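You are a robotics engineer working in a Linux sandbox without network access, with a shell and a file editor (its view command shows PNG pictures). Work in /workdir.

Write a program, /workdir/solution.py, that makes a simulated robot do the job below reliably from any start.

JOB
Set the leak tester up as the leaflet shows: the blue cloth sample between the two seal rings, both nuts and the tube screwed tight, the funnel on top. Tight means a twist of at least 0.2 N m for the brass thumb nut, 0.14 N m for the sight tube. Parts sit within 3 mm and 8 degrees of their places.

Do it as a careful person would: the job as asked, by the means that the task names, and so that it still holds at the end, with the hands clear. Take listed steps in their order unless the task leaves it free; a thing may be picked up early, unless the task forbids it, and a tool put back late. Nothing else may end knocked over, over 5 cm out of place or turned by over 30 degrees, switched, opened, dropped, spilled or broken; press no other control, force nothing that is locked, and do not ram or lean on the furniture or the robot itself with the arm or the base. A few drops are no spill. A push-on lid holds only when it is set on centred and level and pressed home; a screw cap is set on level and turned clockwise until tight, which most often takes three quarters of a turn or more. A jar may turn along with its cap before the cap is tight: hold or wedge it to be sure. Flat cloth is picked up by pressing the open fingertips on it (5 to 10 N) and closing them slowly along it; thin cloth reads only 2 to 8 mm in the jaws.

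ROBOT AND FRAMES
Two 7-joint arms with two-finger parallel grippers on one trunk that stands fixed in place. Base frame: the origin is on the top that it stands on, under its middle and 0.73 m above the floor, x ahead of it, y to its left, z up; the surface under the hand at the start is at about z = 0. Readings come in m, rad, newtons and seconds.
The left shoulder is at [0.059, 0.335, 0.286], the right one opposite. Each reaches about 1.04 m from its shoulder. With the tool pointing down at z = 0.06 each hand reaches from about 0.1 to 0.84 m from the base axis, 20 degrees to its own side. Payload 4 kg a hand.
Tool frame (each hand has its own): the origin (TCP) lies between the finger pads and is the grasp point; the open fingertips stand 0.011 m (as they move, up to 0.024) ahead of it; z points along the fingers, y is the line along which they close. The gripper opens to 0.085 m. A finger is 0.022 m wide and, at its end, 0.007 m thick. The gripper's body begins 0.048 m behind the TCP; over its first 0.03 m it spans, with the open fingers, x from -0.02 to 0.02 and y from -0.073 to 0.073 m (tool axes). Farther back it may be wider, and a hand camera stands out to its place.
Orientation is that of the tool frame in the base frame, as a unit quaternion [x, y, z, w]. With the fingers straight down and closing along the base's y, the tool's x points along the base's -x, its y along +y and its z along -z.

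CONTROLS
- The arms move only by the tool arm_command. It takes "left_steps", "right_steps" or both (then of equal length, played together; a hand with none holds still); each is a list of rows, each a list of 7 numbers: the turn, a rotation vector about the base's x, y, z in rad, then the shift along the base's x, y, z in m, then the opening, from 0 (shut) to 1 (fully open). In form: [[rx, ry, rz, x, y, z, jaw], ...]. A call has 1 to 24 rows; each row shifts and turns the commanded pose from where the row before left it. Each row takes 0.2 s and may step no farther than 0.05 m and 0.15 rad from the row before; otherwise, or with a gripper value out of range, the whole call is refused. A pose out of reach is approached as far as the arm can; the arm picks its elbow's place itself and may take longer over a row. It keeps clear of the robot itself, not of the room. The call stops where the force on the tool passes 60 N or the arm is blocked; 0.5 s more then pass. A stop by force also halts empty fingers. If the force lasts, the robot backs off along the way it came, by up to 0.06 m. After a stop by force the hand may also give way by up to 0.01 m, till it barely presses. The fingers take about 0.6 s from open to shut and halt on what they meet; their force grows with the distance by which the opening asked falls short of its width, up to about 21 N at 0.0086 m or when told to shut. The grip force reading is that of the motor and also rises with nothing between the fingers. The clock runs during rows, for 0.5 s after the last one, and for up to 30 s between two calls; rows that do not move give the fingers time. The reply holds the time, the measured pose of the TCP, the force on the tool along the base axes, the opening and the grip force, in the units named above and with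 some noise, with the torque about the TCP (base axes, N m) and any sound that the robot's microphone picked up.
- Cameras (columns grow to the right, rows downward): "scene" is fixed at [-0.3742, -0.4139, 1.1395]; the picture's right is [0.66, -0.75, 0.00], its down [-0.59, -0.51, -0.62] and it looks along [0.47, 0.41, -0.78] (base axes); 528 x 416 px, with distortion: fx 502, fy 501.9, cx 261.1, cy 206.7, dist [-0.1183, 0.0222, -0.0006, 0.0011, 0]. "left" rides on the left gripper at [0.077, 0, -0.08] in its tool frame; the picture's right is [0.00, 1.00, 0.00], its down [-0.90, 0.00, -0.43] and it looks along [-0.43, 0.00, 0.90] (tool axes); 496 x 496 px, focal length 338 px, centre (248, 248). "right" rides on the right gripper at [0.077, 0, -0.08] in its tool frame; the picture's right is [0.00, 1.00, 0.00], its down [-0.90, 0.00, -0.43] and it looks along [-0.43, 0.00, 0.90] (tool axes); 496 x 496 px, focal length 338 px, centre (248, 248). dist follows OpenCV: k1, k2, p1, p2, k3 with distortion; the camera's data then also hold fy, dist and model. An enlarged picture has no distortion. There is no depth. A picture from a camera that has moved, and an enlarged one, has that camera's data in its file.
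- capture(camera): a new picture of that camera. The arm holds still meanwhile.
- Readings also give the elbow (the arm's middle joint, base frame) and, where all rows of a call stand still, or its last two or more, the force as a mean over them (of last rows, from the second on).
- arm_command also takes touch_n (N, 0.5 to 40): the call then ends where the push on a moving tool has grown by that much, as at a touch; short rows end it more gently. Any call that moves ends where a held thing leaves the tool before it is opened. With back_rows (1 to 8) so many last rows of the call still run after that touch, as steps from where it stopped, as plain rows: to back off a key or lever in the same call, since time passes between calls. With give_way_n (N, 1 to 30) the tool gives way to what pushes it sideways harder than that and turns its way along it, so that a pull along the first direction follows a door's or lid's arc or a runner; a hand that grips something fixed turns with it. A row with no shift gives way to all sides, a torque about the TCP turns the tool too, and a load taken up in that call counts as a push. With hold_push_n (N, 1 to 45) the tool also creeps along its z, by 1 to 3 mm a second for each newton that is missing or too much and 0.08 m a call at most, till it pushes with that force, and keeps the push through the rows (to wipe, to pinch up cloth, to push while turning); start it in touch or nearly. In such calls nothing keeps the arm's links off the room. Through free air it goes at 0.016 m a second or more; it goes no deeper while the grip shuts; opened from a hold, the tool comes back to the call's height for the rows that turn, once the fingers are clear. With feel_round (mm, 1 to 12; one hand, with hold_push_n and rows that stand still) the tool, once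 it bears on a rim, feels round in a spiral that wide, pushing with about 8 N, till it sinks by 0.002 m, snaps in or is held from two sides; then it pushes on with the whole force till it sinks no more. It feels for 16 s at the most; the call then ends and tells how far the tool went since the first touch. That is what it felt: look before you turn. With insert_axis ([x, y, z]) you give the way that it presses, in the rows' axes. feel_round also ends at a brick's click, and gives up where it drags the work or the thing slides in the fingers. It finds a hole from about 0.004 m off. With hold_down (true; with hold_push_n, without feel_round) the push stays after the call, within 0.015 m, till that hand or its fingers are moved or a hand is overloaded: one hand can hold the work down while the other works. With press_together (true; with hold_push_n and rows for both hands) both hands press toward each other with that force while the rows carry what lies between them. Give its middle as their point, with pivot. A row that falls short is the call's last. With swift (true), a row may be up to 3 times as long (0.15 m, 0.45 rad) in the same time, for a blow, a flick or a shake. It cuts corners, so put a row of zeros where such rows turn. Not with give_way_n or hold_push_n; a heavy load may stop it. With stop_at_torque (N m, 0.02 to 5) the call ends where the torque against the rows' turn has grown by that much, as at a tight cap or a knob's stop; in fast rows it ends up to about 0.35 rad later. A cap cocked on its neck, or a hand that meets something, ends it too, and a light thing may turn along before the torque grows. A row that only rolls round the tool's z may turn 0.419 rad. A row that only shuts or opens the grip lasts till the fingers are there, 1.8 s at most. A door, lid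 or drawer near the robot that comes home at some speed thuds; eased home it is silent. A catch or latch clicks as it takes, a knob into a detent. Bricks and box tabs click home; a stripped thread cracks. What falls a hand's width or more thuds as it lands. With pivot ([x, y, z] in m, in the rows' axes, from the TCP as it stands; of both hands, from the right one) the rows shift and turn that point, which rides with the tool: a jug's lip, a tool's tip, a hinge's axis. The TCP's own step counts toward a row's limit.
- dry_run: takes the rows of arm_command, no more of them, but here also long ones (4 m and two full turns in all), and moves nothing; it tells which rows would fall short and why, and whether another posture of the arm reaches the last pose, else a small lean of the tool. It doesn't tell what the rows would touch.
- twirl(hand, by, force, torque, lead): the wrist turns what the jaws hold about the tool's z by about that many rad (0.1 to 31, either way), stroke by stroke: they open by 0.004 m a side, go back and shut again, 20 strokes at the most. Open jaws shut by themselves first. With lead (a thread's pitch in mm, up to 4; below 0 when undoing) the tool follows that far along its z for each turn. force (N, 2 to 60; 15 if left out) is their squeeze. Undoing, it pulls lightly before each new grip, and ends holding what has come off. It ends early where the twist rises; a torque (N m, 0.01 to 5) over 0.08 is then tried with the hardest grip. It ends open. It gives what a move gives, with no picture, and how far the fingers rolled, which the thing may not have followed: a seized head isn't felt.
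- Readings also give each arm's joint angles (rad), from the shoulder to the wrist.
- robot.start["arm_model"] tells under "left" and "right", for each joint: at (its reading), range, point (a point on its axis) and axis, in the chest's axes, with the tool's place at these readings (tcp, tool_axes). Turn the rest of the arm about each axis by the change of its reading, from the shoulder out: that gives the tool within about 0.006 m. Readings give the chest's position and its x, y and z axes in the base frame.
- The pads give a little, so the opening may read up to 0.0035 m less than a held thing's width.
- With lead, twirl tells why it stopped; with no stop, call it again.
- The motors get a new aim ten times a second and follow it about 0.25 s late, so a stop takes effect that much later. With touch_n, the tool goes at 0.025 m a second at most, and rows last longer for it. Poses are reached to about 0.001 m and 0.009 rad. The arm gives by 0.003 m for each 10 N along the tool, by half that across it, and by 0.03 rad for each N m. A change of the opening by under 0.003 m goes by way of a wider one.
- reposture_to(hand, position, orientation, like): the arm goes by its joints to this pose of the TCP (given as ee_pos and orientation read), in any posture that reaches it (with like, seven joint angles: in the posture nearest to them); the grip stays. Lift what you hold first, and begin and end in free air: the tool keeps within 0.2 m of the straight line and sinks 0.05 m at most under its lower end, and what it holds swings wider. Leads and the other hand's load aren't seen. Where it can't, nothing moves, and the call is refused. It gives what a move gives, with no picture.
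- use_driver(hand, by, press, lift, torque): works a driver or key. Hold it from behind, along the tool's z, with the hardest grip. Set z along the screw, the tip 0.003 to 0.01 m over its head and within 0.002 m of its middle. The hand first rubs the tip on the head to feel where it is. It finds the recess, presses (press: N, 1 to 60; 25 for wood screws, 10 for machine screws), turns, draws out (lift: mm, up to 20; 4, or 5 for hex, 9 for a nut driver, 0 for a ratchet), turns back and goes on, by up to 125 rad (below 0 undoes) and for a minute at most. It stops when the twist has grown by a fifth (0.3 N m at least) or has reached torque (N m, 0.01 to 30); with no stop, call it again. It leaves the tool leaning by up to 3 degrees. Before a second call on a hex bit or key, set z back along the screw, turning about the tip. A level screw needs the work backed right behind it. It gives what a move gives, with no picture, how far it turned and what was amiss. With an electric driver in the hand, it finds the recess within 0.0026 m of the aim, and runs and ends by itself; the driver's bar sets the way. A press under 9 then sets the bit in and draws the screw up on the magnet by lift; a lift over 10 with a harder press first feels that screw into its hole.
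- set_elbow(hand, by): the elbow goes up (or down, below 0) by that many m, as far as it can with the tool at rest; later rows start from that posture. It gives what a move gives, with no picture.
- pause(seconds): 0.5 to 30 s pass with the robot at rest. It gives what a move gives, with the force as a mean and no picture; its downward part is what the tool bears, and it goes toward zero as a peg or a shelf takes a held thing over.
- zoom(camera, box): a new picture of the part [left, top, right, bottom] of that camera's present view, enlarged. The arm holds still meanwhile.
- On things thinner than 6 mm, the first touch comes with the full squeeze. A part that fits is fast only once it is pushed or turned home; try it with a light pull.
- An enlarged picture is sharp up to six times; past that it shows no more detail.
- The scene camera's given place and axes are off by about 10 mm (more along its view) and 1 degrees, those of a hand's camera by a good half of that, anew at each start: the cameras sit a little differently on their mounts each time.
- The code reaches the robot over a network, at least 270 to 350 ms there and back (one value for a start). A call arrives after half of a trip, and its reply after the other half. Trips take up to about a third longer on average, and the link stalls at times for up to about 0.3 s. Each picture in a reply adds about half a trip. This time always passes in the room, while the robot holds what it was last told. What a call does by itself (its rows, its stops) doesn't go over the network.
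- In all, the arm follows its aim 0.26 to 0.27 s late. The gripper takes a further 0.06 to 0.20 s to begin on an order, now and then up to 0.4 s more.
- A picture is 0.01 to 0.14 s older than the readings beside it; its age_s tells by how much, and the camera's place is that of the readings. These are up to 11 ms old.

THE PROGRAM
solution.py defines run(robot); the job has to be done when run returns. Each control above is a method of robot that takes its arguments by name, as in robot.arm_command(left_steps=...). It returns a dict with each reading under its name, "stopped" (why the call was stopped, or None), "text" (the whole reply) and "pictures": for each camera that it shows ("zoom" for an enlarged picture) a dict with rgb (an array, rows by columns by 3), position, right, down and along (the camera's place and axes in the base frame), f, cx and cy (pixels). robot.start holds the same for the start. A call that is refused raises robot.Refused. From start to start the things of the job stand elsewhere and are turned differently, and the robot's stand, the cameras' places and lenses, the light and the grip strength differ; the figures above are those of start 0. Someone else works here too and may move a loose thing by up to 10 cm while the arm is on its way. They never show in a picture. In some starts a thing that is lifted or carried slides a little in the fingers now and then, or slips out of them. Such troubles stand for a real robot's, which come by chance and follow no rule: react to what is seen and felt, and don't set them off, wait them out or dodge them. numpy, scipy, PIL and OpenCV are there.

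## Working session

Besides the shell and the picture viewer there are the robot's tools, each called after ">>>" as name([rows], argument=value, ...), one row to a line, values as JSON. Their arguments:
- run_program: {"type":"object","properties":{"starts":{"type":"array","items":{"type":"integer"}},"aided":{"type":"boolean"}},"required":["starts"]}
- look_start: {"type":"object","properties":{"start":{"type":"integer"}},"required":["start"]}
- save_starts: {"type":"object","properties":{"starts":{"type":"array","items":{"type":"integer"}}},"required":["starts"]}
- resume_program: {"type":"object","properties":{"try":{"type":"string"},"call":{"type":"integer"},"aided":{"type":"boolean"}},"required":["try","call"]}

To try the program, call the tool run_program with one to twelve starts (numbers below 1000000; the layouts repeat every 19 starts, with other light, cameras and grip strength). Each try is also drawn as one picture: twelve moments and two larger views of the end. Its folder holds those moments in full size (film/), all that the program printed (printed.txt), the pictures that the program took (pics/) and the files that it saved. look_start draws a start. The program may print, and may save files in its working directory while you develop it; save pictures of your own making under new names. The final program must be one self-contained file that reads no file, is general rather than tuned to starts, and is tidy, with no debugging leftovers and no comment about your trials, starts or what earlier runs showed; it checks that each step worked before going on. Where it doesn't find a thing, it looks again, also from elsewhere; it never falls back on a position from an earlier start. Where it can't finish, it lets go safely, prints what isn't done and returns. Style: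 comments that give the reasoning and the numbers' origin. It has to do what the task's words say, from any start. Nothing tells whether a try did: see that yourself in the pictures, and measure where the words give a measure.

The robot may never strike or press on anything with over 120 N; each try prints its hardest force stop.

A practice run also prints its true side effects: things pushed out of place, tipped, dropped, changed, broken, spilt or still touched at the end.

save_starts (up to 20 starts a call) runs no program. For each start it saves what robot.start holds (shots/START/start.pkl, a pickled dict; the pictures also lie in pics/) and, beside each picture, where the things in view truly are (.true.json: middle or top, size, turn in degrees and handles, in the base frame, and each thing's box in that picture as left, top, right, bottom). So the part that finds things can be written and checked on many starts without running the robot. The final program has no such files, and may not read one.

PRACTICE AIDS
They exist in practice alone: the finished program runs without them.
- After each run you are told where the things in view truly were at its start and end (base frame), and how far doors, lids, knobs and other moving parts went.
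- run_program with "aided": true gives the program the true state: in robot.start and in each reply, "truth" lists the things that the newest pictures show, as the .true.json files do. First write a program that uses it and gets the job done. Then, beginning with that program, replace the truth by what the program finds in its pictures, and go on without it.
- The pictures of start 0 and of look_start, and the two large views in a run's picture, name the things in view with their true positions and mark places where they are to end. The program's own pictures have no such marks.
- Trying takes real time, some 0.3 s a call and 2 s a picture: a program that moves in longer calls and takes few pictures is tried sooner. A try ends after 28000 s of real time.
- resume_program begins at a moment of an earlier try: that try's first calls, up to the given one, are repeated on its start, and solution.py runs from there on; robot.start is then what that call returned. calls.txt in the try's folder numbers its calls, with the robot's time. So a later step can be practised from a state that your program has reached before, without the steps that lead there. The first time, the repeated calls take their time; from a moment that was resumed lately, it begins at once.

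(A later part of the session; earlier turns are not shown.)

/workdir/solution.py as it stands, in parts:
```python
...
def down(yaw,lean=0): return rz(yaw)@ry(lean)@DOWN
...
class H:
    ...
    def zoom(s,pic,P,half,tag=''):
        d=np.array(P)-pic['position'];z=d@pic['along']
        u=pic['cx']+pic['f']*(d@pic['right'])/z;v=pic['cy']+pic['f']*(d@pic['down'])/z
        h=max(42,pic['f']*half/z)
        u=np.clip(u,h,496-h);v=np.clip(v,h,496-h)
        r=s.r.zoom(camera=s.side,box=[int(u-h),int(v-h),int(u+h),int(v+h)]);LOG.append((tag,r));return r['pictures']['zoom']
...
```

View /workdir/v/a.png

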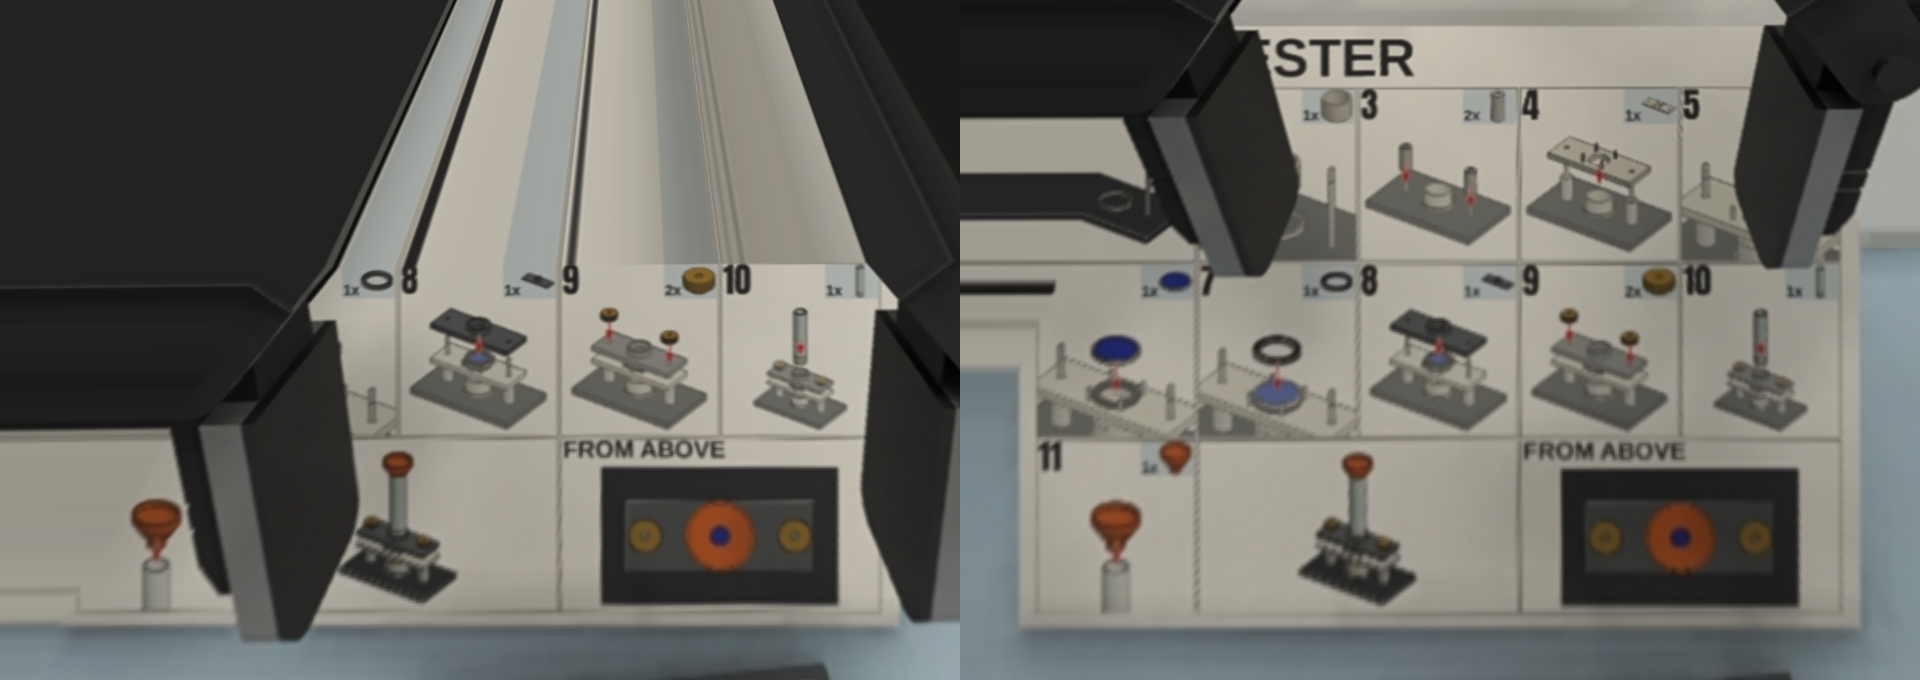

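View /workdir/v/b.png

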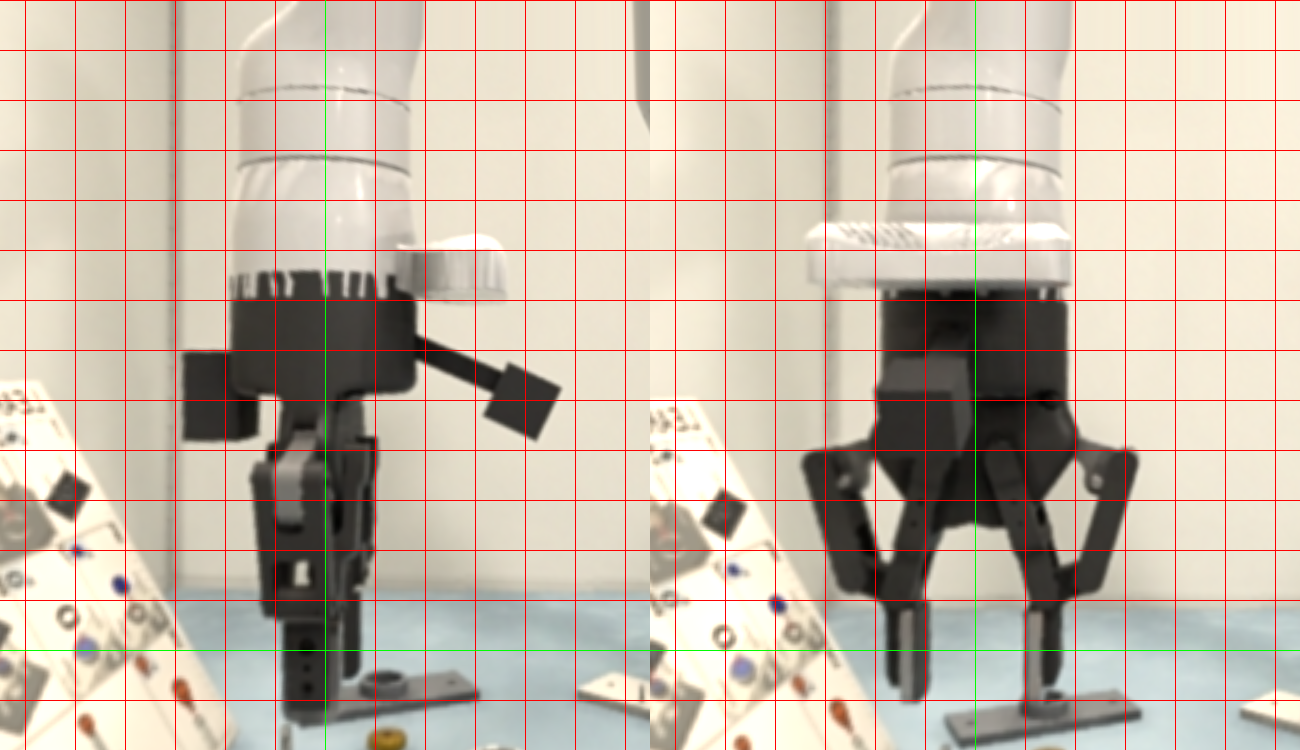

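```bash
cd /workdir; cat > src/a_geom.py <<'EOF'
import functools
import itertools
import math

import cv2
import numpy as np
from scipy.spatial.transform import Rotation

MM = 0.001
X, Y, Z = np.eye(3)


# ---------------------------------------------------------------- geometry

def turn(vector):
    return Rotation.from_rotvec(vector).as_matrix()


def turn_of(R):
    return Rotation.from_matrix(R).as_rotvec()


def length(v):
    return float(np.linalg.norm(v))


def unit(v):
    return v / np.maximum(np.linalg.norm(v, axis=-1, keepdims=True), 1e-12)


def wrap(angle):
    return (angle + math.pi) % (2 * math.pi) - math.pi


def heading(angle):
    return np.array([math.cos(angle), math.sin(angle), 0.0])


def bearing(v):
    return math.atan2(v[1], v[0])


def swing(a, b):
    """The smallest rotation that takes the direction a to b."""
    axis = np.cross(a, b)
    return turn(unit(axis if length(axis) > 1e-9 else X) * math.atan2(length(axis), a @ b))


class Pose:
    """A frame: origin p, axes in the columns of R."""

    def __init__(self, p=(0, 0, 0), R=np.eye(3)):
        self.p, self.R = np.array(p, float), np.array(R, float)

    def __mul__(self, other):
        return Pose(self.p + self.R @ other.p, self.R @ other.R)

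    def __call__(self, points):
        return np.asarray(points) @ self.R.T + self.p

    def local(self, points):
        return (np.asarray(points) - self.p) @ self.R

    def inverse(self):
        return Pose(-self.R.T @ self.p, self.R.T)

    def moved(self, shift, rotation=(0, 0, 0)):
        return Pose(self.p + shift, turn(rotation) @ self.R)

    @property
    def axis(self):
        return self.R[:, 2]

    @property
    def yaw(self):
        return bearing(self.R[:, 0])


def level(x, y, z=0.0, yaw=0.0):
    return Pose((x, y, z), turn(Z * yaw))


class Shape:
    """A solid, given in mm: rounds and bores (x, y, z0, z1, r0, r1) and boxes (x0, x1, y0, y1, z0, z1).

    Above the height clear_from it is transparent.
    """

    def __init__(self, rounds=(), bores=(), boxes=(), clear_from=1000):
        self.rounds, self.bores, self.boxes = (np.reshape(a, (-1, 6)) * MM for a in (rounds, bores, boxes))
        self.clear_from = clear_from * MM
        spans = [(x - max(r), x + max(r), y - max(r), y + max(r), z0, z1) for x, y, z0, z1, *r in self.rounds]
        spans = np.array(spans + list(self.boxes))
        self.low, self.high = spans[:, ::2].min(0), spans[:, 1::2].max(0)
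        self.middle = (self.low + self.high) / 2

    def holds(self, P):
        """Which points lie inside, by 0.1 mm or more so that grazing rays pass."""
        x, y, z = np.moveaxis(P, -1, 0)

        def in_round(cx, cy, z0, z1, r0, r1, more):
            r = r0 + (r1 - r0) * (z - z0) / (z1 - z0) + more
            return (z > z0 - more) & (z < z1 + more) & ((x - cx) ** 2 + (y - cy) ** 2 < r * r)

        inside = np.zeros(x.shape, bool)
        for part in self.rounds:
            inside |= in_round(*part, -0.1 * MM)
        for box in self.boxes:
            inside |= ((P > box[::2] + 0.1 * MM) & (P < box[1::2] - 0.1 * MM)).all(-1)
        for part in self.bores:
            inside &= ~in_round(*part, 0.1 * MM)
        return inside

    def hides(self, P, eye):
        """Which points this solid hides from the eye (all in its own frame)."""
        ray = unit(eye - P) + 1e-12
        a, b = (self.low - P) / ray, (self.high - P) / ray
        near = np.maximum(np.minimum(a, b).max(1), 0.5 * MM)
        far = np.minimum(np.maximum(a, b).min(1), np.linalg.norm(eye - P, axis=1))
        hidden = far > near
        steps = near[hidden, None] + (far - near)[hidden, None] * np.linspace(0, 1, 40) ** 1.5
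        along = P[hidden, None] + ray[hidden, None] * steps[..., None]
        hidden[hidden] = (self.holds(along) & (along[..., 2] < self.clear_from)).any(1)
        return hidden

    def edges(self, eye, step):
        """Points along the edges and silhouettes that the eye sees, and their directions."""
        pieces = []

        def line(a, b):
            a, b = np.array(a), np.array(b)
            n = round(length(b - a) / step)
            pieces.append(np.c_[a + np.outer((np.arange(n) + 0.5) / max(n, 1), b - a), np.tile(unit(b - a), (n, 1))])

        rims = {(x, y, z, r) for x, y, z0, z1, r0, r1 in [*self.rounds, *self.bores] for z, r in ((z0, r0), (z1, r1))}
        for x, y, z, r in sorted(rims):
            a = np.linspace(0, 2 * np.pi, max(8, int(2 * np.pi * r / step)), endpoint=False)
            pieces.append(np.c_[x + r * np.cos(a), y + r * np.sin(a), z + 0 * a, -np.sin(a), np.cos(a), 0 * a])
        for x, y, z0, z1, r0, r1 in self.rounds:
            d = eye - (x, y, z0)
            grazing = (r0 + (r1 - r0) / (z1 - z0) * d[2]) / max(length(d[:2]), 1e-9)
            for side in (-1, 1) if abs(grazing) < 1 else ():
                out = heading(bearing(d) + side * math.acos(grazing))
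                line(out * r0 + (x, y, z0), out * r1 + (x, y, z1))
        for x0, x1, y0, y1, z0, z1 in self.boxes:
            corners = [(x0, y0), (x1, y0), (x1, y1), (x0, y1)]
            for i, z in itertools.product(range(4), {z0, z1}):
                line((*corners[i], z), (*corners[i - 1], z))
        found = np.vstack(pieces)
        found = found[~self.hides(found[:, :3], eye)]
        return found[:, :3], found[:, 3:]

    @functools.cached_property
    def skin(self):
        """Points some 5 mm apart on the surface, for clearances."""
        def spread(a, b):
            return np.linspace(a, b, 1 + math.ceil((b - a) / (5 * MM)))

        points = []
        for x, y, z0, z1, r0, r1 in self.rounds:
            for z in spread(z0, z1):
                r = np.interp(z, (z0, z1), (r0, r1))
                points += [heading(a / r) * r + (x, y, z) for a in spread(0, 2 * np.pi * r)]
        for x0, x1, y0, y1, z0, z1 in self.boxes:
            points += itertools.product(spread(x0, x1), spread(y0, y1), {z0, z1})
        return np.array(points)

    def distance(self, P):
        """From the boxes to the nearest of the points; below 0 where one lies inside."""
        out = np.maximum(self.boxes[:, ::2] - P[:, None], P[:, None] - self.boxes[:, 1::2])
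        return (np.linalg.norm(np.maximum(out, 0), axis=2) + np.minimum(out.max(2), 0)).min(initial=1.0)

    @functools.cached_property
    def corners(self):
        return np.array([c for b in self.boxes for c in itertools.product(b[:2], b[2:4], b[4:])])
EOF
cat > src/b_parts.py <<'EOF'


# ---------------------------------------------------------------- the things

# All sizes (mm) are measured in enlarged pictures. A part's origin is the middle of its underside.
STUD = 60   # from the base's middle to each stud
HOLES = [(s * STUD, 0, 0, 9, 3.85, 3.85) for s in (-1, 1)]
SHAPES = {
    'base': Shape(boxes=[(-95, 95, -55, 55, 4.8, 14.4)],
                  rounds=[(0, 0, 15, 20.4, 24.9, 24.9)]
                  + [(s * STUD, 0, *r) for s in (-1, 1) for r in ((15, 96, 3, 3), (96, 98, 3, 1.9))],
                  bores=[(0, 0, 15, 20.4, 21.9, 21.9)]),
    'drip cup': Shape(rounds=[(0, 0, 0, 26, 19.9, 20.5)], bores=[(0, 0, 3, 26, 17, 17.5)]),
    'spacer post': Shape(rounds=[(0, 0, 0, 39.8, 8.95, 8.95)], bores=[(0, 0, 0, 39.8, 3.85, 3.85)]),
    'pinned plate': Shape(boxes=[(-75, 75, -28, 28, 0, 8.8)], bores=HOLES + [(0, 0, 0, 9, 16.1, 16.1)],
                          rounds=[(a * 17.7, b * 17.7, 9, 21, 2, 2) for a in (-1, 1) for b in (-1, 1)]),
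    'seal ring': Shape(rounds=[(0, 0, 0, 5, 22, 22)], bores=[(0, 0, 0, 5, 15, 15)]),
    'sample hoop': Shape(rounds=[(0, 0, 0, 5, 22, 22)], bores=[(0, 0, 4.7, 5, 19, 19)]),
    'socket plate': Shape(boxes=[(-75, 75, -28, 28, 0.3, 8.7)], rounds=[(0, 0, 9, 20.5, 19.9, 19.9)],
                          bores=HOLES + [(0, 0, 9, 20.5, 15.6, 15.6), (0, 0, 0, 9, 12.4, 12.4)]),
    'thumb nut': Shape(rounds=[(0, 0, 4.2, 13.9, 13.3, 13.3), (0, 0, 0, 4.2, 8, 8)], bores=[(0, 0, 0, 14, 3.4, 3.4)]),
    'sight tube': Shape(rounds=[(0, 0, 0, 18, 15, 15), (0, 0, 18, 140, 15, 15)], bores=[(0, 0, 18, 140, 12, 12)],
                        clear_from=18),
    'funnel': Shape(rounds=[(0, 0, 0, 12, 10, 10), (0, 0, 12, 35, 10, 28), (0, 0, 35, 44, 28, 28)],
                    bores=[(0, 0, 35, 44, 25.5, 25.5), (0, 0, 14, 35, 7, 25.5)]),
    'parts board': Shape(boxes=[(-105, 105, -72.5, 72.5, 0, 8)]),
    # In the plane of the sheet: its outline, and the panel "from above" with funnel and nuts.
    'leaflet': Shape(boxes=[(-210, 210, 6, 307, 0, 0), (61, 179, 17.5, 86, 0, 0)],
                     rounds=[(x, 51, 0, 0.1, r, r) for x, r in ((82.5, 8.5), (120, 17.5), (157.5, 8.5))]),
}
SHEET = turn(X * math.radians(60))      # the leaflet leans back by 30 degrees
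LEAFLET_DEPTH = 0.195                   # from its front edge to its prop's foot; the wall is behind that


def fingertip(gap):
    """How far the fingertips stand ahead of the TCP at an opening (felt on the table)."""
    return float(np.interp(gap, (0, 0.025, 0.0424, 0.059, 0.072, 0.0853), (24, 23.8, 22.3, 19.1, 15.7, 11))) * MM


@functools.lru_cache(maxsize=None)
def hand_shape(gap_mm):
    """The hand in its tool frame, as one hand's camera shows the other."""
    w, tip = gap_mm / 2, fingertip(gap_mm * MM) / MM
    boxes = [(-20, 20, -73, 73, -102, -48),     # knuckles
             (-38, 38, -38, 38, -340, -100),    # palm and wrist
             (38, 96, -15, 15, -126, -82),      # camera on its stalk
             (-58, -26, -18, 18, -120, -84),    # the block opposite
             (28, 74, -50, 50, -166, -138)]     # the wrist's sensor bar
    for half, inner, outer, top, end in ((11, 0, 8, 10, 0), (11, 0, 14, 40, 10), (18, 0, 34, 72, 40)):
        boxes += [(-half, half, *sorted((s * (w + inner), s * (w + outer))), tip - top, tip - end) for s in (-1, 1)]
    return Shape(boxes=boxes)
EOF
cat > src/c_vision.py <<'EOF'


# ---------------------------------------------------------------- fitting shapes to pictures

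class View:
    """A hand camera's picture. mount (shift and turn of the camera on the hand) is shared with the arm,
    so that earlier pictures gain from a later calibration."""

    def __init__(self, picture, mount, hand):
        self.rgb, self.mount, self.hand = picture['rgb'], mount, hand
        self.image = cv2.GaussianBlur(self.rgb.astype(np.float32), (0, 0), 0.8)
        axes = np.column_stack([picture[k] for k in ('right', 'down', 'along')])
        self.given = Pose(picture['position'], Rotation.from_matrix(axes).as_matrix())
        self.f = picture['f']
        self.centre = np.array([picture['cx'], picture['cy']]) - 0.5
        self.size = np.array(self.rgb.shape[1::-1])

    def camera(self, change=0.0):
        mount = self.mount + change
        return self.given * Pose(mount[:3], turn(mount[3:]))

    def project(self, P, camera=None):
        c = (camera or self.camera()).local(P)
        return c[..., :2] / np.maximum(c[..., 2:], MM) * self.f + self.centre

    def ground(self, pixels, z):
        """Where the pixels' rays meet the height z."""
        camera = self.camera()
        rays = np.insert((pixels - self.centre) / self.f, 2, 1, axis=-1) @ camera.R.T
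        return camera.p + rays * (z - camera.p[2]) / np.minimum(rays[..., 2:], -0.01)

    def pixel(self, point):
        """A pixel's width at that point."""
        return length(self.camera().p - point) / self.f

    def shows(self, P, others=()):
        """Which points are in the picture and hidden neither by the hand nor by the other (shape, pose)."""
        pixels, eye = self.project(P), self.camera().p
        seen = ((pixels > 3) & (pixels < self.size - 4)).all(1)
        for shape, pose in (self.hand, *others):
            seen[seen] = ~shape.hides(pose.local(P[seen]), pose.local(eye))
        return seen

    @functools.cached_property
    def gradients(self):
        return [cv2.Sobel(self.image, cv2.CV_32F, *d, scale=0.125) for d in ((1, 0), (0, 1))]

    @functools.cached_property
    def grain(self):
        """The usual gradient, which is the camera's noise since most of a picture is smooth."""
        return max(0.3, float(np.median(np.sqrt(sum((g * g).sum(2) for g in self.gradients)))))

    @functools.cached_property
    def field(self):
        return edge_field(*self.gradients, self.grain)


def edge_field(gx, gy, grain):
    """Edge directions as vectors of the doubled angle: 1 long on a clear edge of any colour, 0 on grain."""
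    xx, yy, xy = (gx * gx).sum(2), (gy * gy).sum(2), (gx * gy).sum(2)
    return np.dstack([xx - yy, 2 * xy]) / (xx + yy + (4 * grain) ** 2)[..., None]


def doubled(normals):
    return np.stack([normals[..., 0] ** 2 - normals[..., 1] ** 2, 2 * normals[..., 0] * normals[..., 1]], -1)


def sample(image, pixels, border=cv2.BORDER_REPLICATE):
    pixels = pixels.astype(np.float32)
    return cv2.remap(image, pixels[..., 0], pixels[..., 1], cv2.INTER_LINEAR, borderMode=border)


def outline(view, bodies, pose, others=(), spacing=6):
    """The visible edge points of bodies [(shape, pose in the frame)] with that frame at pose:
    in the frame, in the picture, and the edges' normals there."""
    eye, placed = view.camera().p, [(shape, pose * at) for shape, at in bodies]
    points, directions = [], []
    for i, (shape, at) in enumerate(placed):
        P, T = shape.edges(at.local(eye), spacing * view.pixel(at(shape.middle)))
        seen = view.shows(at(P), [*placed[:i], *placed[i + 1:], *others])
        points.append(at(P[seen]))
        directions.append(T[seen] @ at.R.T)
    P, T = np.vstack(points), np.vstack(directions)
    pixels = view.project(P)
    return pose.local(P), pixels, unit(view.project(P + 0.1 * MM * T) - pixels)[:, ::-1] * (-1, 1)


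def search(views, bodies, guesses, span, step, others=()):
    """Slides each guess over the table by up to span; returns the best score (0 to 1) and its pose."""
    line = np.arange(-int(span / step), int(span / step) + 1) * step
    shifts = np.array([(x, y, 0) for x in line for y in line])
    best = -1.0, guesses[0]
    for guess in guesses:
        total, count = np.zeros(len(shifts)), 0
        for view in views:
            P, _, normals = outline(view, bodies, guess, others, spacing=4)
            pick = np.linspace(0, len(P) - 1, min(len(P), 200)).astype(int)
            if len(pick):
                found = sample(view.field, view.project(guess(P[pick]) + shifts[:, None]), cv2.BORDER_CONSTANT)
                total += np.einsum('spk,pk->s', found, doubled(normals[pick]))
                count += len(pick)
        score = total.max() / (count + 10)      # a handful of points proves nothing
        if score > best[0]:
            best = score, guess.moved(shifts[total.argmax()])
    return best


def nearest_edges(view, pixels, normals, reach):
    """For each point: how many pixels along its normal the likeliest edge lies, and whether there is one."""
    steps = np.arange(-math.ceil(reach) - 2, math.ceil(reach) + 3)
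    lines = pixels[:, None] + normals[:, None] * steps[:, None]
    colours = sum(sample(view.image, lines + k * normals[:, None, ::-1] * (-1, 1)) for k in (-2, 0, 2)) / 3
    slope = np.linalg.norm(colours[:, 2:] - colours[:, :-2], axis=2) / 2
    before, here, after, steps = slope[:, :-2], slope[:, 1:-1], slope[:, 2:], steps[2:-2]
    peak = (here >= before) & (here > after) & (here > 2 * view.grain)
    at = np.arange(len(pixels)), (peak * np.sqrt(here) * np.exp(-(steps / reach) ** 2)).argmax(1)
    between = 0.5 * (before - after)[at] / np.minimum((before - 2 * here + after)[at], -1e-6)
    return steps[at[1]] + between * peak[at], peak[at]


def freedoms(shifts=(), turns=()):
    """Ways in which a fit may move a pose: directions whose lengths tell how far is plausible."""
    return np.array([np.r_[s, 0, 0, 0] for s in shifts] + [np.r_[0, 0, 0, t] for t in turns])


SLIDE = freedoms([X * 0.02, Y * 0.02])
SLIDE_AND_TURN = freedoms([X * 0.02, Y * 0.02], [Z * 0.2])
MOUNT_ERROR = np.array([5 * MM] * 3 + [0.01] * 3)   # as given for the hand cameras


def refine(views, bodies, start, free, others=(), reaches=(2, 1.2, 0.7, 0.5), calibrate=False):
    """Fits the pose to the nearest edges, looking less far (mm) in each round; with calibrate also
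    the camera's mount. Returns the pose and the share of the outline that lies on edges."""
    n = len(free)
    x = np.zeros(n + 6 * calibrate)

    def pose_at(x):
        change = x[:n] @ free
        return start.moved(change[:3], change[3:])

    def pixels_at(x, view, P):
        return view.project(pose_at(x)(P), view.camera(x[n:] * MOUNT_ERROR if calibrate else 0.0))

    outlines = [(view, *outline(view, bodies, start, others)) for view in views]
    outlines = [(view, P, normals, view.pixel(start(P.mean(0))) / MM) for view, P, _, normals in outlines if len(P) > 8]
    if not outlines:
        return start, 0.0
    for reach in reaches:
        slopes, errors, found, widths = [], [], [], []
        for view, P, normals, mm in outlines:
            pixels = pixels_at(x, view, P)
            offset, there = nearest_edges(view, pixels, normals, max(reach / mm, 1.5))
            slopes.append(np.column_stack([((pixels_at(x + d, view, P) - pixels) * normals).sum(1) * 1e3 * mm
                                           for d in np.eye(len(x)) * 1e-3]))
            errors.append(offset * mm)
            found.append(there)
            widths.append(np.full(len(P), max(reach / 3, mm / 2)))
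        J, error, found, width = np.vstack(slopes), *map(np.concatenate, (errors, found, widths))
        step = np.zeros(len(x))
        for _ in range(6):
            # Neighbouring points err together: a picture counts as 30 independent measurements.
            weight = found / (width ** 2 + (error - J @ step) ** 2) * 30 * len(outlines) / len(error)
            step = np.linalg.solve((J.T * weight) @ J + np.eye(len(x)), (J.T * weight) @ error - x)
        x += step
    if calibrate:
        views[0].mount += x[n:] * MOUNT_ERROR
    return pose_at(x), float(np.mean(found & (abs(error - J @ step) < 2 * width)))
EOF
cat > src/e_arm.py <<'EOF'


# ---------------------------------------------------------------- the arms

FULL_GAP = 0.085
DOWN = np.diag([1.0, -1.0, -1.0])       # tool axes: fingers down, camera toward +x
CAMERA = Pose((0.077, 0, -0.08), turn(Y * -math.asin(0.43)) @ turn(Z * math.pi / 2))


class Trouble(Exception):
    """A step did not go as planned."""


def tool_axes(camera_side, lean=0.0):
    """Fingers down with the camera toward that bearing; lean tips the fingers that way too."""
    return turn(Z * camera_side) @ turn(Y * -lean) @ DOWN


class Arm:
    def __init__(self, robot, side):
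        self.robot, self.side = robot, side
        start, model = robot.start, robot.start['arm_model'][side]
        joints = Pose(start['chest position'], np.transpose(start['chest axes']))([*model['point'], model['tcp']])
        self.shoulder = joints[1]
        self.upper_arm, self.forearm, self.hand = (length(joints[i + 2] - joints[i]) for i in (1, 3, 5))
        self.roll_sense = np.sign(np.dot(model['axis'][6], model['tool_axes'][2]))
        # The wrist's distance from the shoulder, with the elbow 0.1 rad short of its limit or bent by 0.35 rad.
        self.nearest, self.farthest = (length(self.upper_arm * X + self.forearm * heading(bend))
                                       for bend in (model['range'][3][1] - 0.1, 0.35))
        self.outward = np.sign(self.shoulder[1])
        self.mount = np.zeros(6)
        self.jaw = 1.0
        self.read(start)

    def read(self, reply):
        def reading(name):
            return reply[f'{self.side}_{name}']

        self.pose = Pose(reading('ee_pos'), Rotation.from_quat(reading('orientation')).as_matrix())
        self.gap, self.joints = reading('finger_gap'), reading('joint angles')
        self.force, self.moment = np.array(reading('contact_force')), np.array(reading('moment'))
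        self.stopped, self.text = reply['stopped'], reply['text']

    # -- kinematics, for the posture with the elbow up

    def wrist(self, pose):
        return pose.p - self.hand * pose.axis - self.shoulder

    def twist(self, pose):
        """About the last joint's angle: 0 with the camera facing away from the shoulder."""
        return wrap(bearing(self.wrist(pose)) - bearing(swing(pose.axis, -Z) @ pose.R[:, 0]))

    def strain(self, pose):
        """How awkward a pose is: about 0 to 1, infinite where the joints won't allow it."""
        wrist = self.wrist(pose)
        span, twist = length(wrist), abs(self.twist(pose))
        if not self.nearest < span < self.farthest or twist > 2.55:
            return math.inf
        out = wrist / span
        along = (self.upper_arm ** 2 - self.forearm ** 2 + span ** 2) / (2 * span)
        elbow = out * along + unit(Z - out * out[2]) * math.sqrt(self.upper_arm ** 2 - along ** 2)
        if math.acos(min(1, unit(wrist - elbow) @ pose.axis)) > 1.9:   # the wrist bends by 2.04 at most
            return math.inf
        sideways = pose.axis @ unit(np.cross(Z, wrist))
        margin = min(span - self.nearest, self.farthest - span)
        return (twist / 2.55) ** 4 + 0.1 * twist + abs(sideways) + max(0, 0.5 - margin / 0.05)

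    def posed(self, azimuth, radius, height, twist=0.0, pointing=-Z):
        """The pose with the wrist at that azimuth and radius from the shoulder and the TCP at that height."""
        p = self.shoulder + heading(azimuth) * radius + self.hand * pointing
        return Pose((p[0], p[1], height), swing(-Z, pointing) @ tool_axes(azimuth - twist))

    def route(self, start, goal, height, pull_in):
        """Poses from start to goal: up to height, round the shoulder as the joints would go, and down.

        The wrist stays within its reach, and the hand never turns through its last joint's stop.
        """
        def coordinates(pose):
            wrist = self.wrist(pose)
            azimuth = wrap(bearing(wrist))
            return np.r_[azimuth, length(wrist[:2]), pose.p[2], self.twist(pose), turn(Z * -azimuth) @ pose.axis]

        def pose_at(c):
            pointing = turn(Z * c[0]) @ unit(c[4:])
            rise = c[2] - self.hand * pointing[2] - self.shoulder[2]
            least, most = (math.sqrt(max(span ** 2 - rise ** 2, 0.01)) for span in (self.nearest, self.farthest))
            return self.posed(c[0], min(max(c[1], least), most), c[2], c[3], pointing)

        a, b = coordinates(start), coordinates(goal)
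        if start is self.pose:
            a[3] += 2 * math.pi * round((self.joints[6] * self.roll_sense - a[3]) / (2 * math.pi))
        high_a, high_b = a.copy(), b.copy()
        high_a[2], high_b[2] = max(a[2], height), max(b[2], height)
        middle = (high_a + high_b) / 2
        middle[1] -= pull_in
        poses = [start]
        for c, d in itertools.pairwise((a, high_a, middle, high_b, b)):
            one, other = pose_at(c), pose_at(d)
            n = math.ceil(max(length(other.p - one.p) / 0.03, abs(d[0] - c[0]) * c[1] / 0.03,
                              (abs(d[0] - c[0] - d[3] + c[3]) + length(d[4:] - c[4:])) / 0.12) - 1e-6)
            poses += [pose_at(c + (d - c) * (i + 1) / n) for i in range(n)]
            if n and d is not middle:
                poses.append(poses[-1])     # the arm lags by a row: let it finish a leg before the next
        return poses + [goal]

    def rows(self, poses, jaw=None):
        jaw = self.jaw if jaw is None else jaw
        return [[*map(float, turn_of(b.R @ a.R.T)), *map(float, b.p - a.p), jaw] for a, b in itertools.pairwise(poses)]

    def can_follow(self, poses):
        """Asks the robot, which also knows its own body and the other arm."""
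        some = [poses[i] for i in np.unique(np.linspace(0, len(poses) - 1, 25).round().astype(int))]
        try:
            text = self.robot.dry_run(**{f'{self.side}_steps': self.rows(some)})['text']
            if 'every row is in reach' not in text: print('   DRY', self.side, text[:300])  # DEV
            return 'every row is in reach' in text
        except self.robot.Refused:
            return False

    # -- moves

    def play(self, rows, **options):
        for i in range(0, len(rows), 24):
            self.read(self.robot.arm_command(**{f'{self.side}_steps': rows[i:i + 24]}, **options))
            if self.stopped:
                print('   STOP', self.side, self.stopped[:110])  # DEV
                break

    def still(self, count):
        return [[0.0] * 6 + [self.jaw]] * count

    def follow(self, poses, rest=2, **options):
        fine = [poses[0]]
        for pose in poses[1:]:
            last = fine[-1]
            shift, rotation = pose.p - last.p, turn_of(pose.R @ last.R.T)
            n = max(1, math.ceil(length(shift) / 0.045), math.ceil(length(rotation) / 0.14))
            fine += [last.moved(shift * (i + 1) / n, rotation * (i + 1) / n) for i in range(n)]
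        self.play(self.rows(fine) + self.still(rest), **options)

    def straight(self, goal, step=0.02, rest=1, **options):
        shift, rotation = goal.p - self.pose.p, turn_of(goal.R @ self.pose.R.T)
        n = max(1, math.ceil(length(shift) / step))
        self.follow([self.pose.moved(shift * i / n, rotation * i / n) for i in range(n + 1)], rest, **options)

    def settle(self, goal, across, up, tries=8):
        """Each move ends up to a millimetre off, but the readings tell by how much: correct till it is close."""
        for _ in range(tries):
            shift, rotation = goal.p - self.pose.p, turn_of(goal.R @ self.pose.R.T)
            if length(rotation) < 0.007:
                rotation *= 0
                if length(shift[:2]) < across and abs(shift[2]) < up:
                    return
            self.play([[*map(float, 0.8 * rotation), *map(float, 0.8 * shift), self.jaw]] + self.still(1))

    def open_to(self, gap):
        self.jaw = min(1.0, max(0.0, gap / FULL_GAP))
        self.play(self.still(2))

    # -- pictures

    def look(self, point=None, half_width=None):
        """A picture of the whole view, or enlarged about a point."""
        if point is None:
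            picture = self.robot.capture(camera=self.side)['pictures'][self.side]
        else:
            whole = self.robot.start['pictures'][self.side]
            size = whole['rgb'].shape[0]
            c = (self.pose * CAMERA * Pose(self.mount[:3], turn(self.mount[3:]))).local(point)
            half = min(max(whole['f'] * half_width / c[2], size / 12), size / 2)     # sharp up to six times
            u, v = np.clip(c[:2] / c[2] * whole['f'] + (whole['cx'], whole['cy']), half, size - half)
            box = [int(round(edge)) for edge in (u - half, v - half, u + half, v + half)]
            picture = self.robot.zoom(camera=self.side, box=box)['pictures']['zoom']
        return self.view(picture)

    def view(self, picture):
        view = View(picture, self.mount, (fingers_shape(round(self.gap / MM)), self.pose))
        LOG.append(dict(picture=picture, side=self.side, pose=(self.pose.p, self.pose.R), gap=self.gap, mount=self.mount.copy(), tag=TAG[0]))  # DEV
        return view
EOF
cat >> src/b_parts.py <<'EOF'


@functools.lru_cache(maxsize=None)
def fingers_shape(gap_mm):
    """What of the hand its own camera sees, 1 mm larger all round."""
    boxes = hand_shape(gap_mm).boxes[[0, 5, 6, 7, 8, 9, 10]] / MM
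    return Shape(boxes=boxes + np.tile((-1, 1), 3))
EOF
cat > build.py <<'EOF'
import sys,re
files=sys.argv[1:]
final='--final' in files
files=[f for f in files if f!='--final']
txt=''.join(open(f).read() for f in files)
if final: txt=''.join(l for l in txt.splitlines(True) if not l.rstrip().endswith('# DEV'))
open('solution.py','w').write(txt)
compile(txt,'solution.py','exec')
EOF
cat > dev/devlog.py <<'EOF'


import pickle, traceback
LOG=[];TAG=['']
TRUE={}
NAMES={'tester base':'base','brass thumb nut':'thumb nut','tester leaflet':'leaflet'}
def spy(robot):
    """wraps the robot so that the truth of every reply is kept"""
    class Spy:
        start=robot.start;Refused=robot.Refused;calls=0;clock=0
        def __getattr__(s,n):
            def call(**k):
                r=getattr(robot,n)(**k);Spy.calls+=1;Spy.clock=r.get('clock',Spy.clock)
                if 'truth' in r and r['pictures']: TRUTHS.append((len(LOG),r['truth']))
                return r
            return call
    TRUTHS.append((0,robot.start.get('truth',[])))
    return Spy()
TRUTHS=[]
def dump():
    for l in LOG:
        l['picture']=dict(l['picture']);l['picture']['rgb']=cv2.imencode('.png',l['picture']['rgb'])[1]
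    pickle.dump((LOG,TRUTHS),open('log.pkl','wb'))
EOF
cat > dev/e4.py <<'EOF'
def true(name):
    for i,ts in TRUTHS[::-1]:
        for t in ts:
            if NAMES.get(t['name'],t['name'])==name: return t
def goto(arm,goal,h=.3):
    path=arm.route(arm.pose,goal,h,0)
    ok=arm.can_follow(path)
    if ok: arm.follow(path)
    print(arm.side,ok,np.round(goal.p,3),'err',np.round((arm.pose.p-goal.p)*1e3,1),'strain %.2f tw %.2f'%(arm.strain(goal),arm.twist(goal)),arm.joints)
    return ok
def run(robot):
    robot=spy(robot)
    try:
        L,R=Arm(robot,'left'),Arm(robot,'right')
        TAG[0]='start'
        for a in (L,R): a.view(robot.start['pictures'][a.side])
        lf=true('leaflet');lf=level(*lf['centre'][:2],0,np.radians(lf['yaw']))
        def park(a):
            for az in (1.0,.7,.4,0,-.3):
                g=a.posed(az*a.outward,.2,.33,a.outward*1.2)
                if lf.local(g(hand_shape(85).corners))[:,1].max()<.09: break
            goto(a,g)
        for a,o,azs in ((R,L,(.9,.2)),(L,R,(-.75,-.1,.55,1.3))):
            park(o)
            for az in azs:
                lean=.3
                g=a.posed(az,.2,.32,0,heading(az)*math.sin(lean)-Z*math.cos(lean))
                if lf.local(g(hand_shape(85).corners))[:,1].max()>.1: print('wall');continue
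                TAG[0]='survey'
                if goto(a,g): a.look()
        b=true('base');B=np.r_[b['centre'][:2],.02]
        for a,o in ((L,R),(R,L)):
            if a is R: park(o)
            az=bearing(B-a.shoulder)
            for tw,lean,d in ((-1.5,0,.3),(-.5,.3,.4),(.5,-.15,.3),(1.5,0,.3)):
                Rm=tool_axes(az-tw,lean);c=Pose((0,0,0),Rm)*CAMERA
                g=Pose(B-c.axis*d-c.p,Rm)
                TAG[0]='calib'
                if a.strain(g)<9 and goto(a,g,.2): a.look(B,.115)
                else: print('skip',tw)
    except Exception: traceback.print_exc()
    dump()
EOF
python3 build.py src/a_geom.py src/b_parts.py src/c_vision.py src/e_arm.py dev/devlog.py dev/e4.py; python3 - <<'EOF'
from solution import *
print(CAMERA.R.T.round(2), tool_axes(math.pi).round(2), tool_axes(0,.3)[:,2])
EOF
```

```text
[[ 0.    1.    0.  ]
 [-0.9   0.   -0.43]
 [-0.43  0.    0.9 ]] [[-1.  0.  0.]
 [ 0.  1.  0.]
 [ 0.  0. -1.]] [ 0.29552021  0.         -0.95533649]
```

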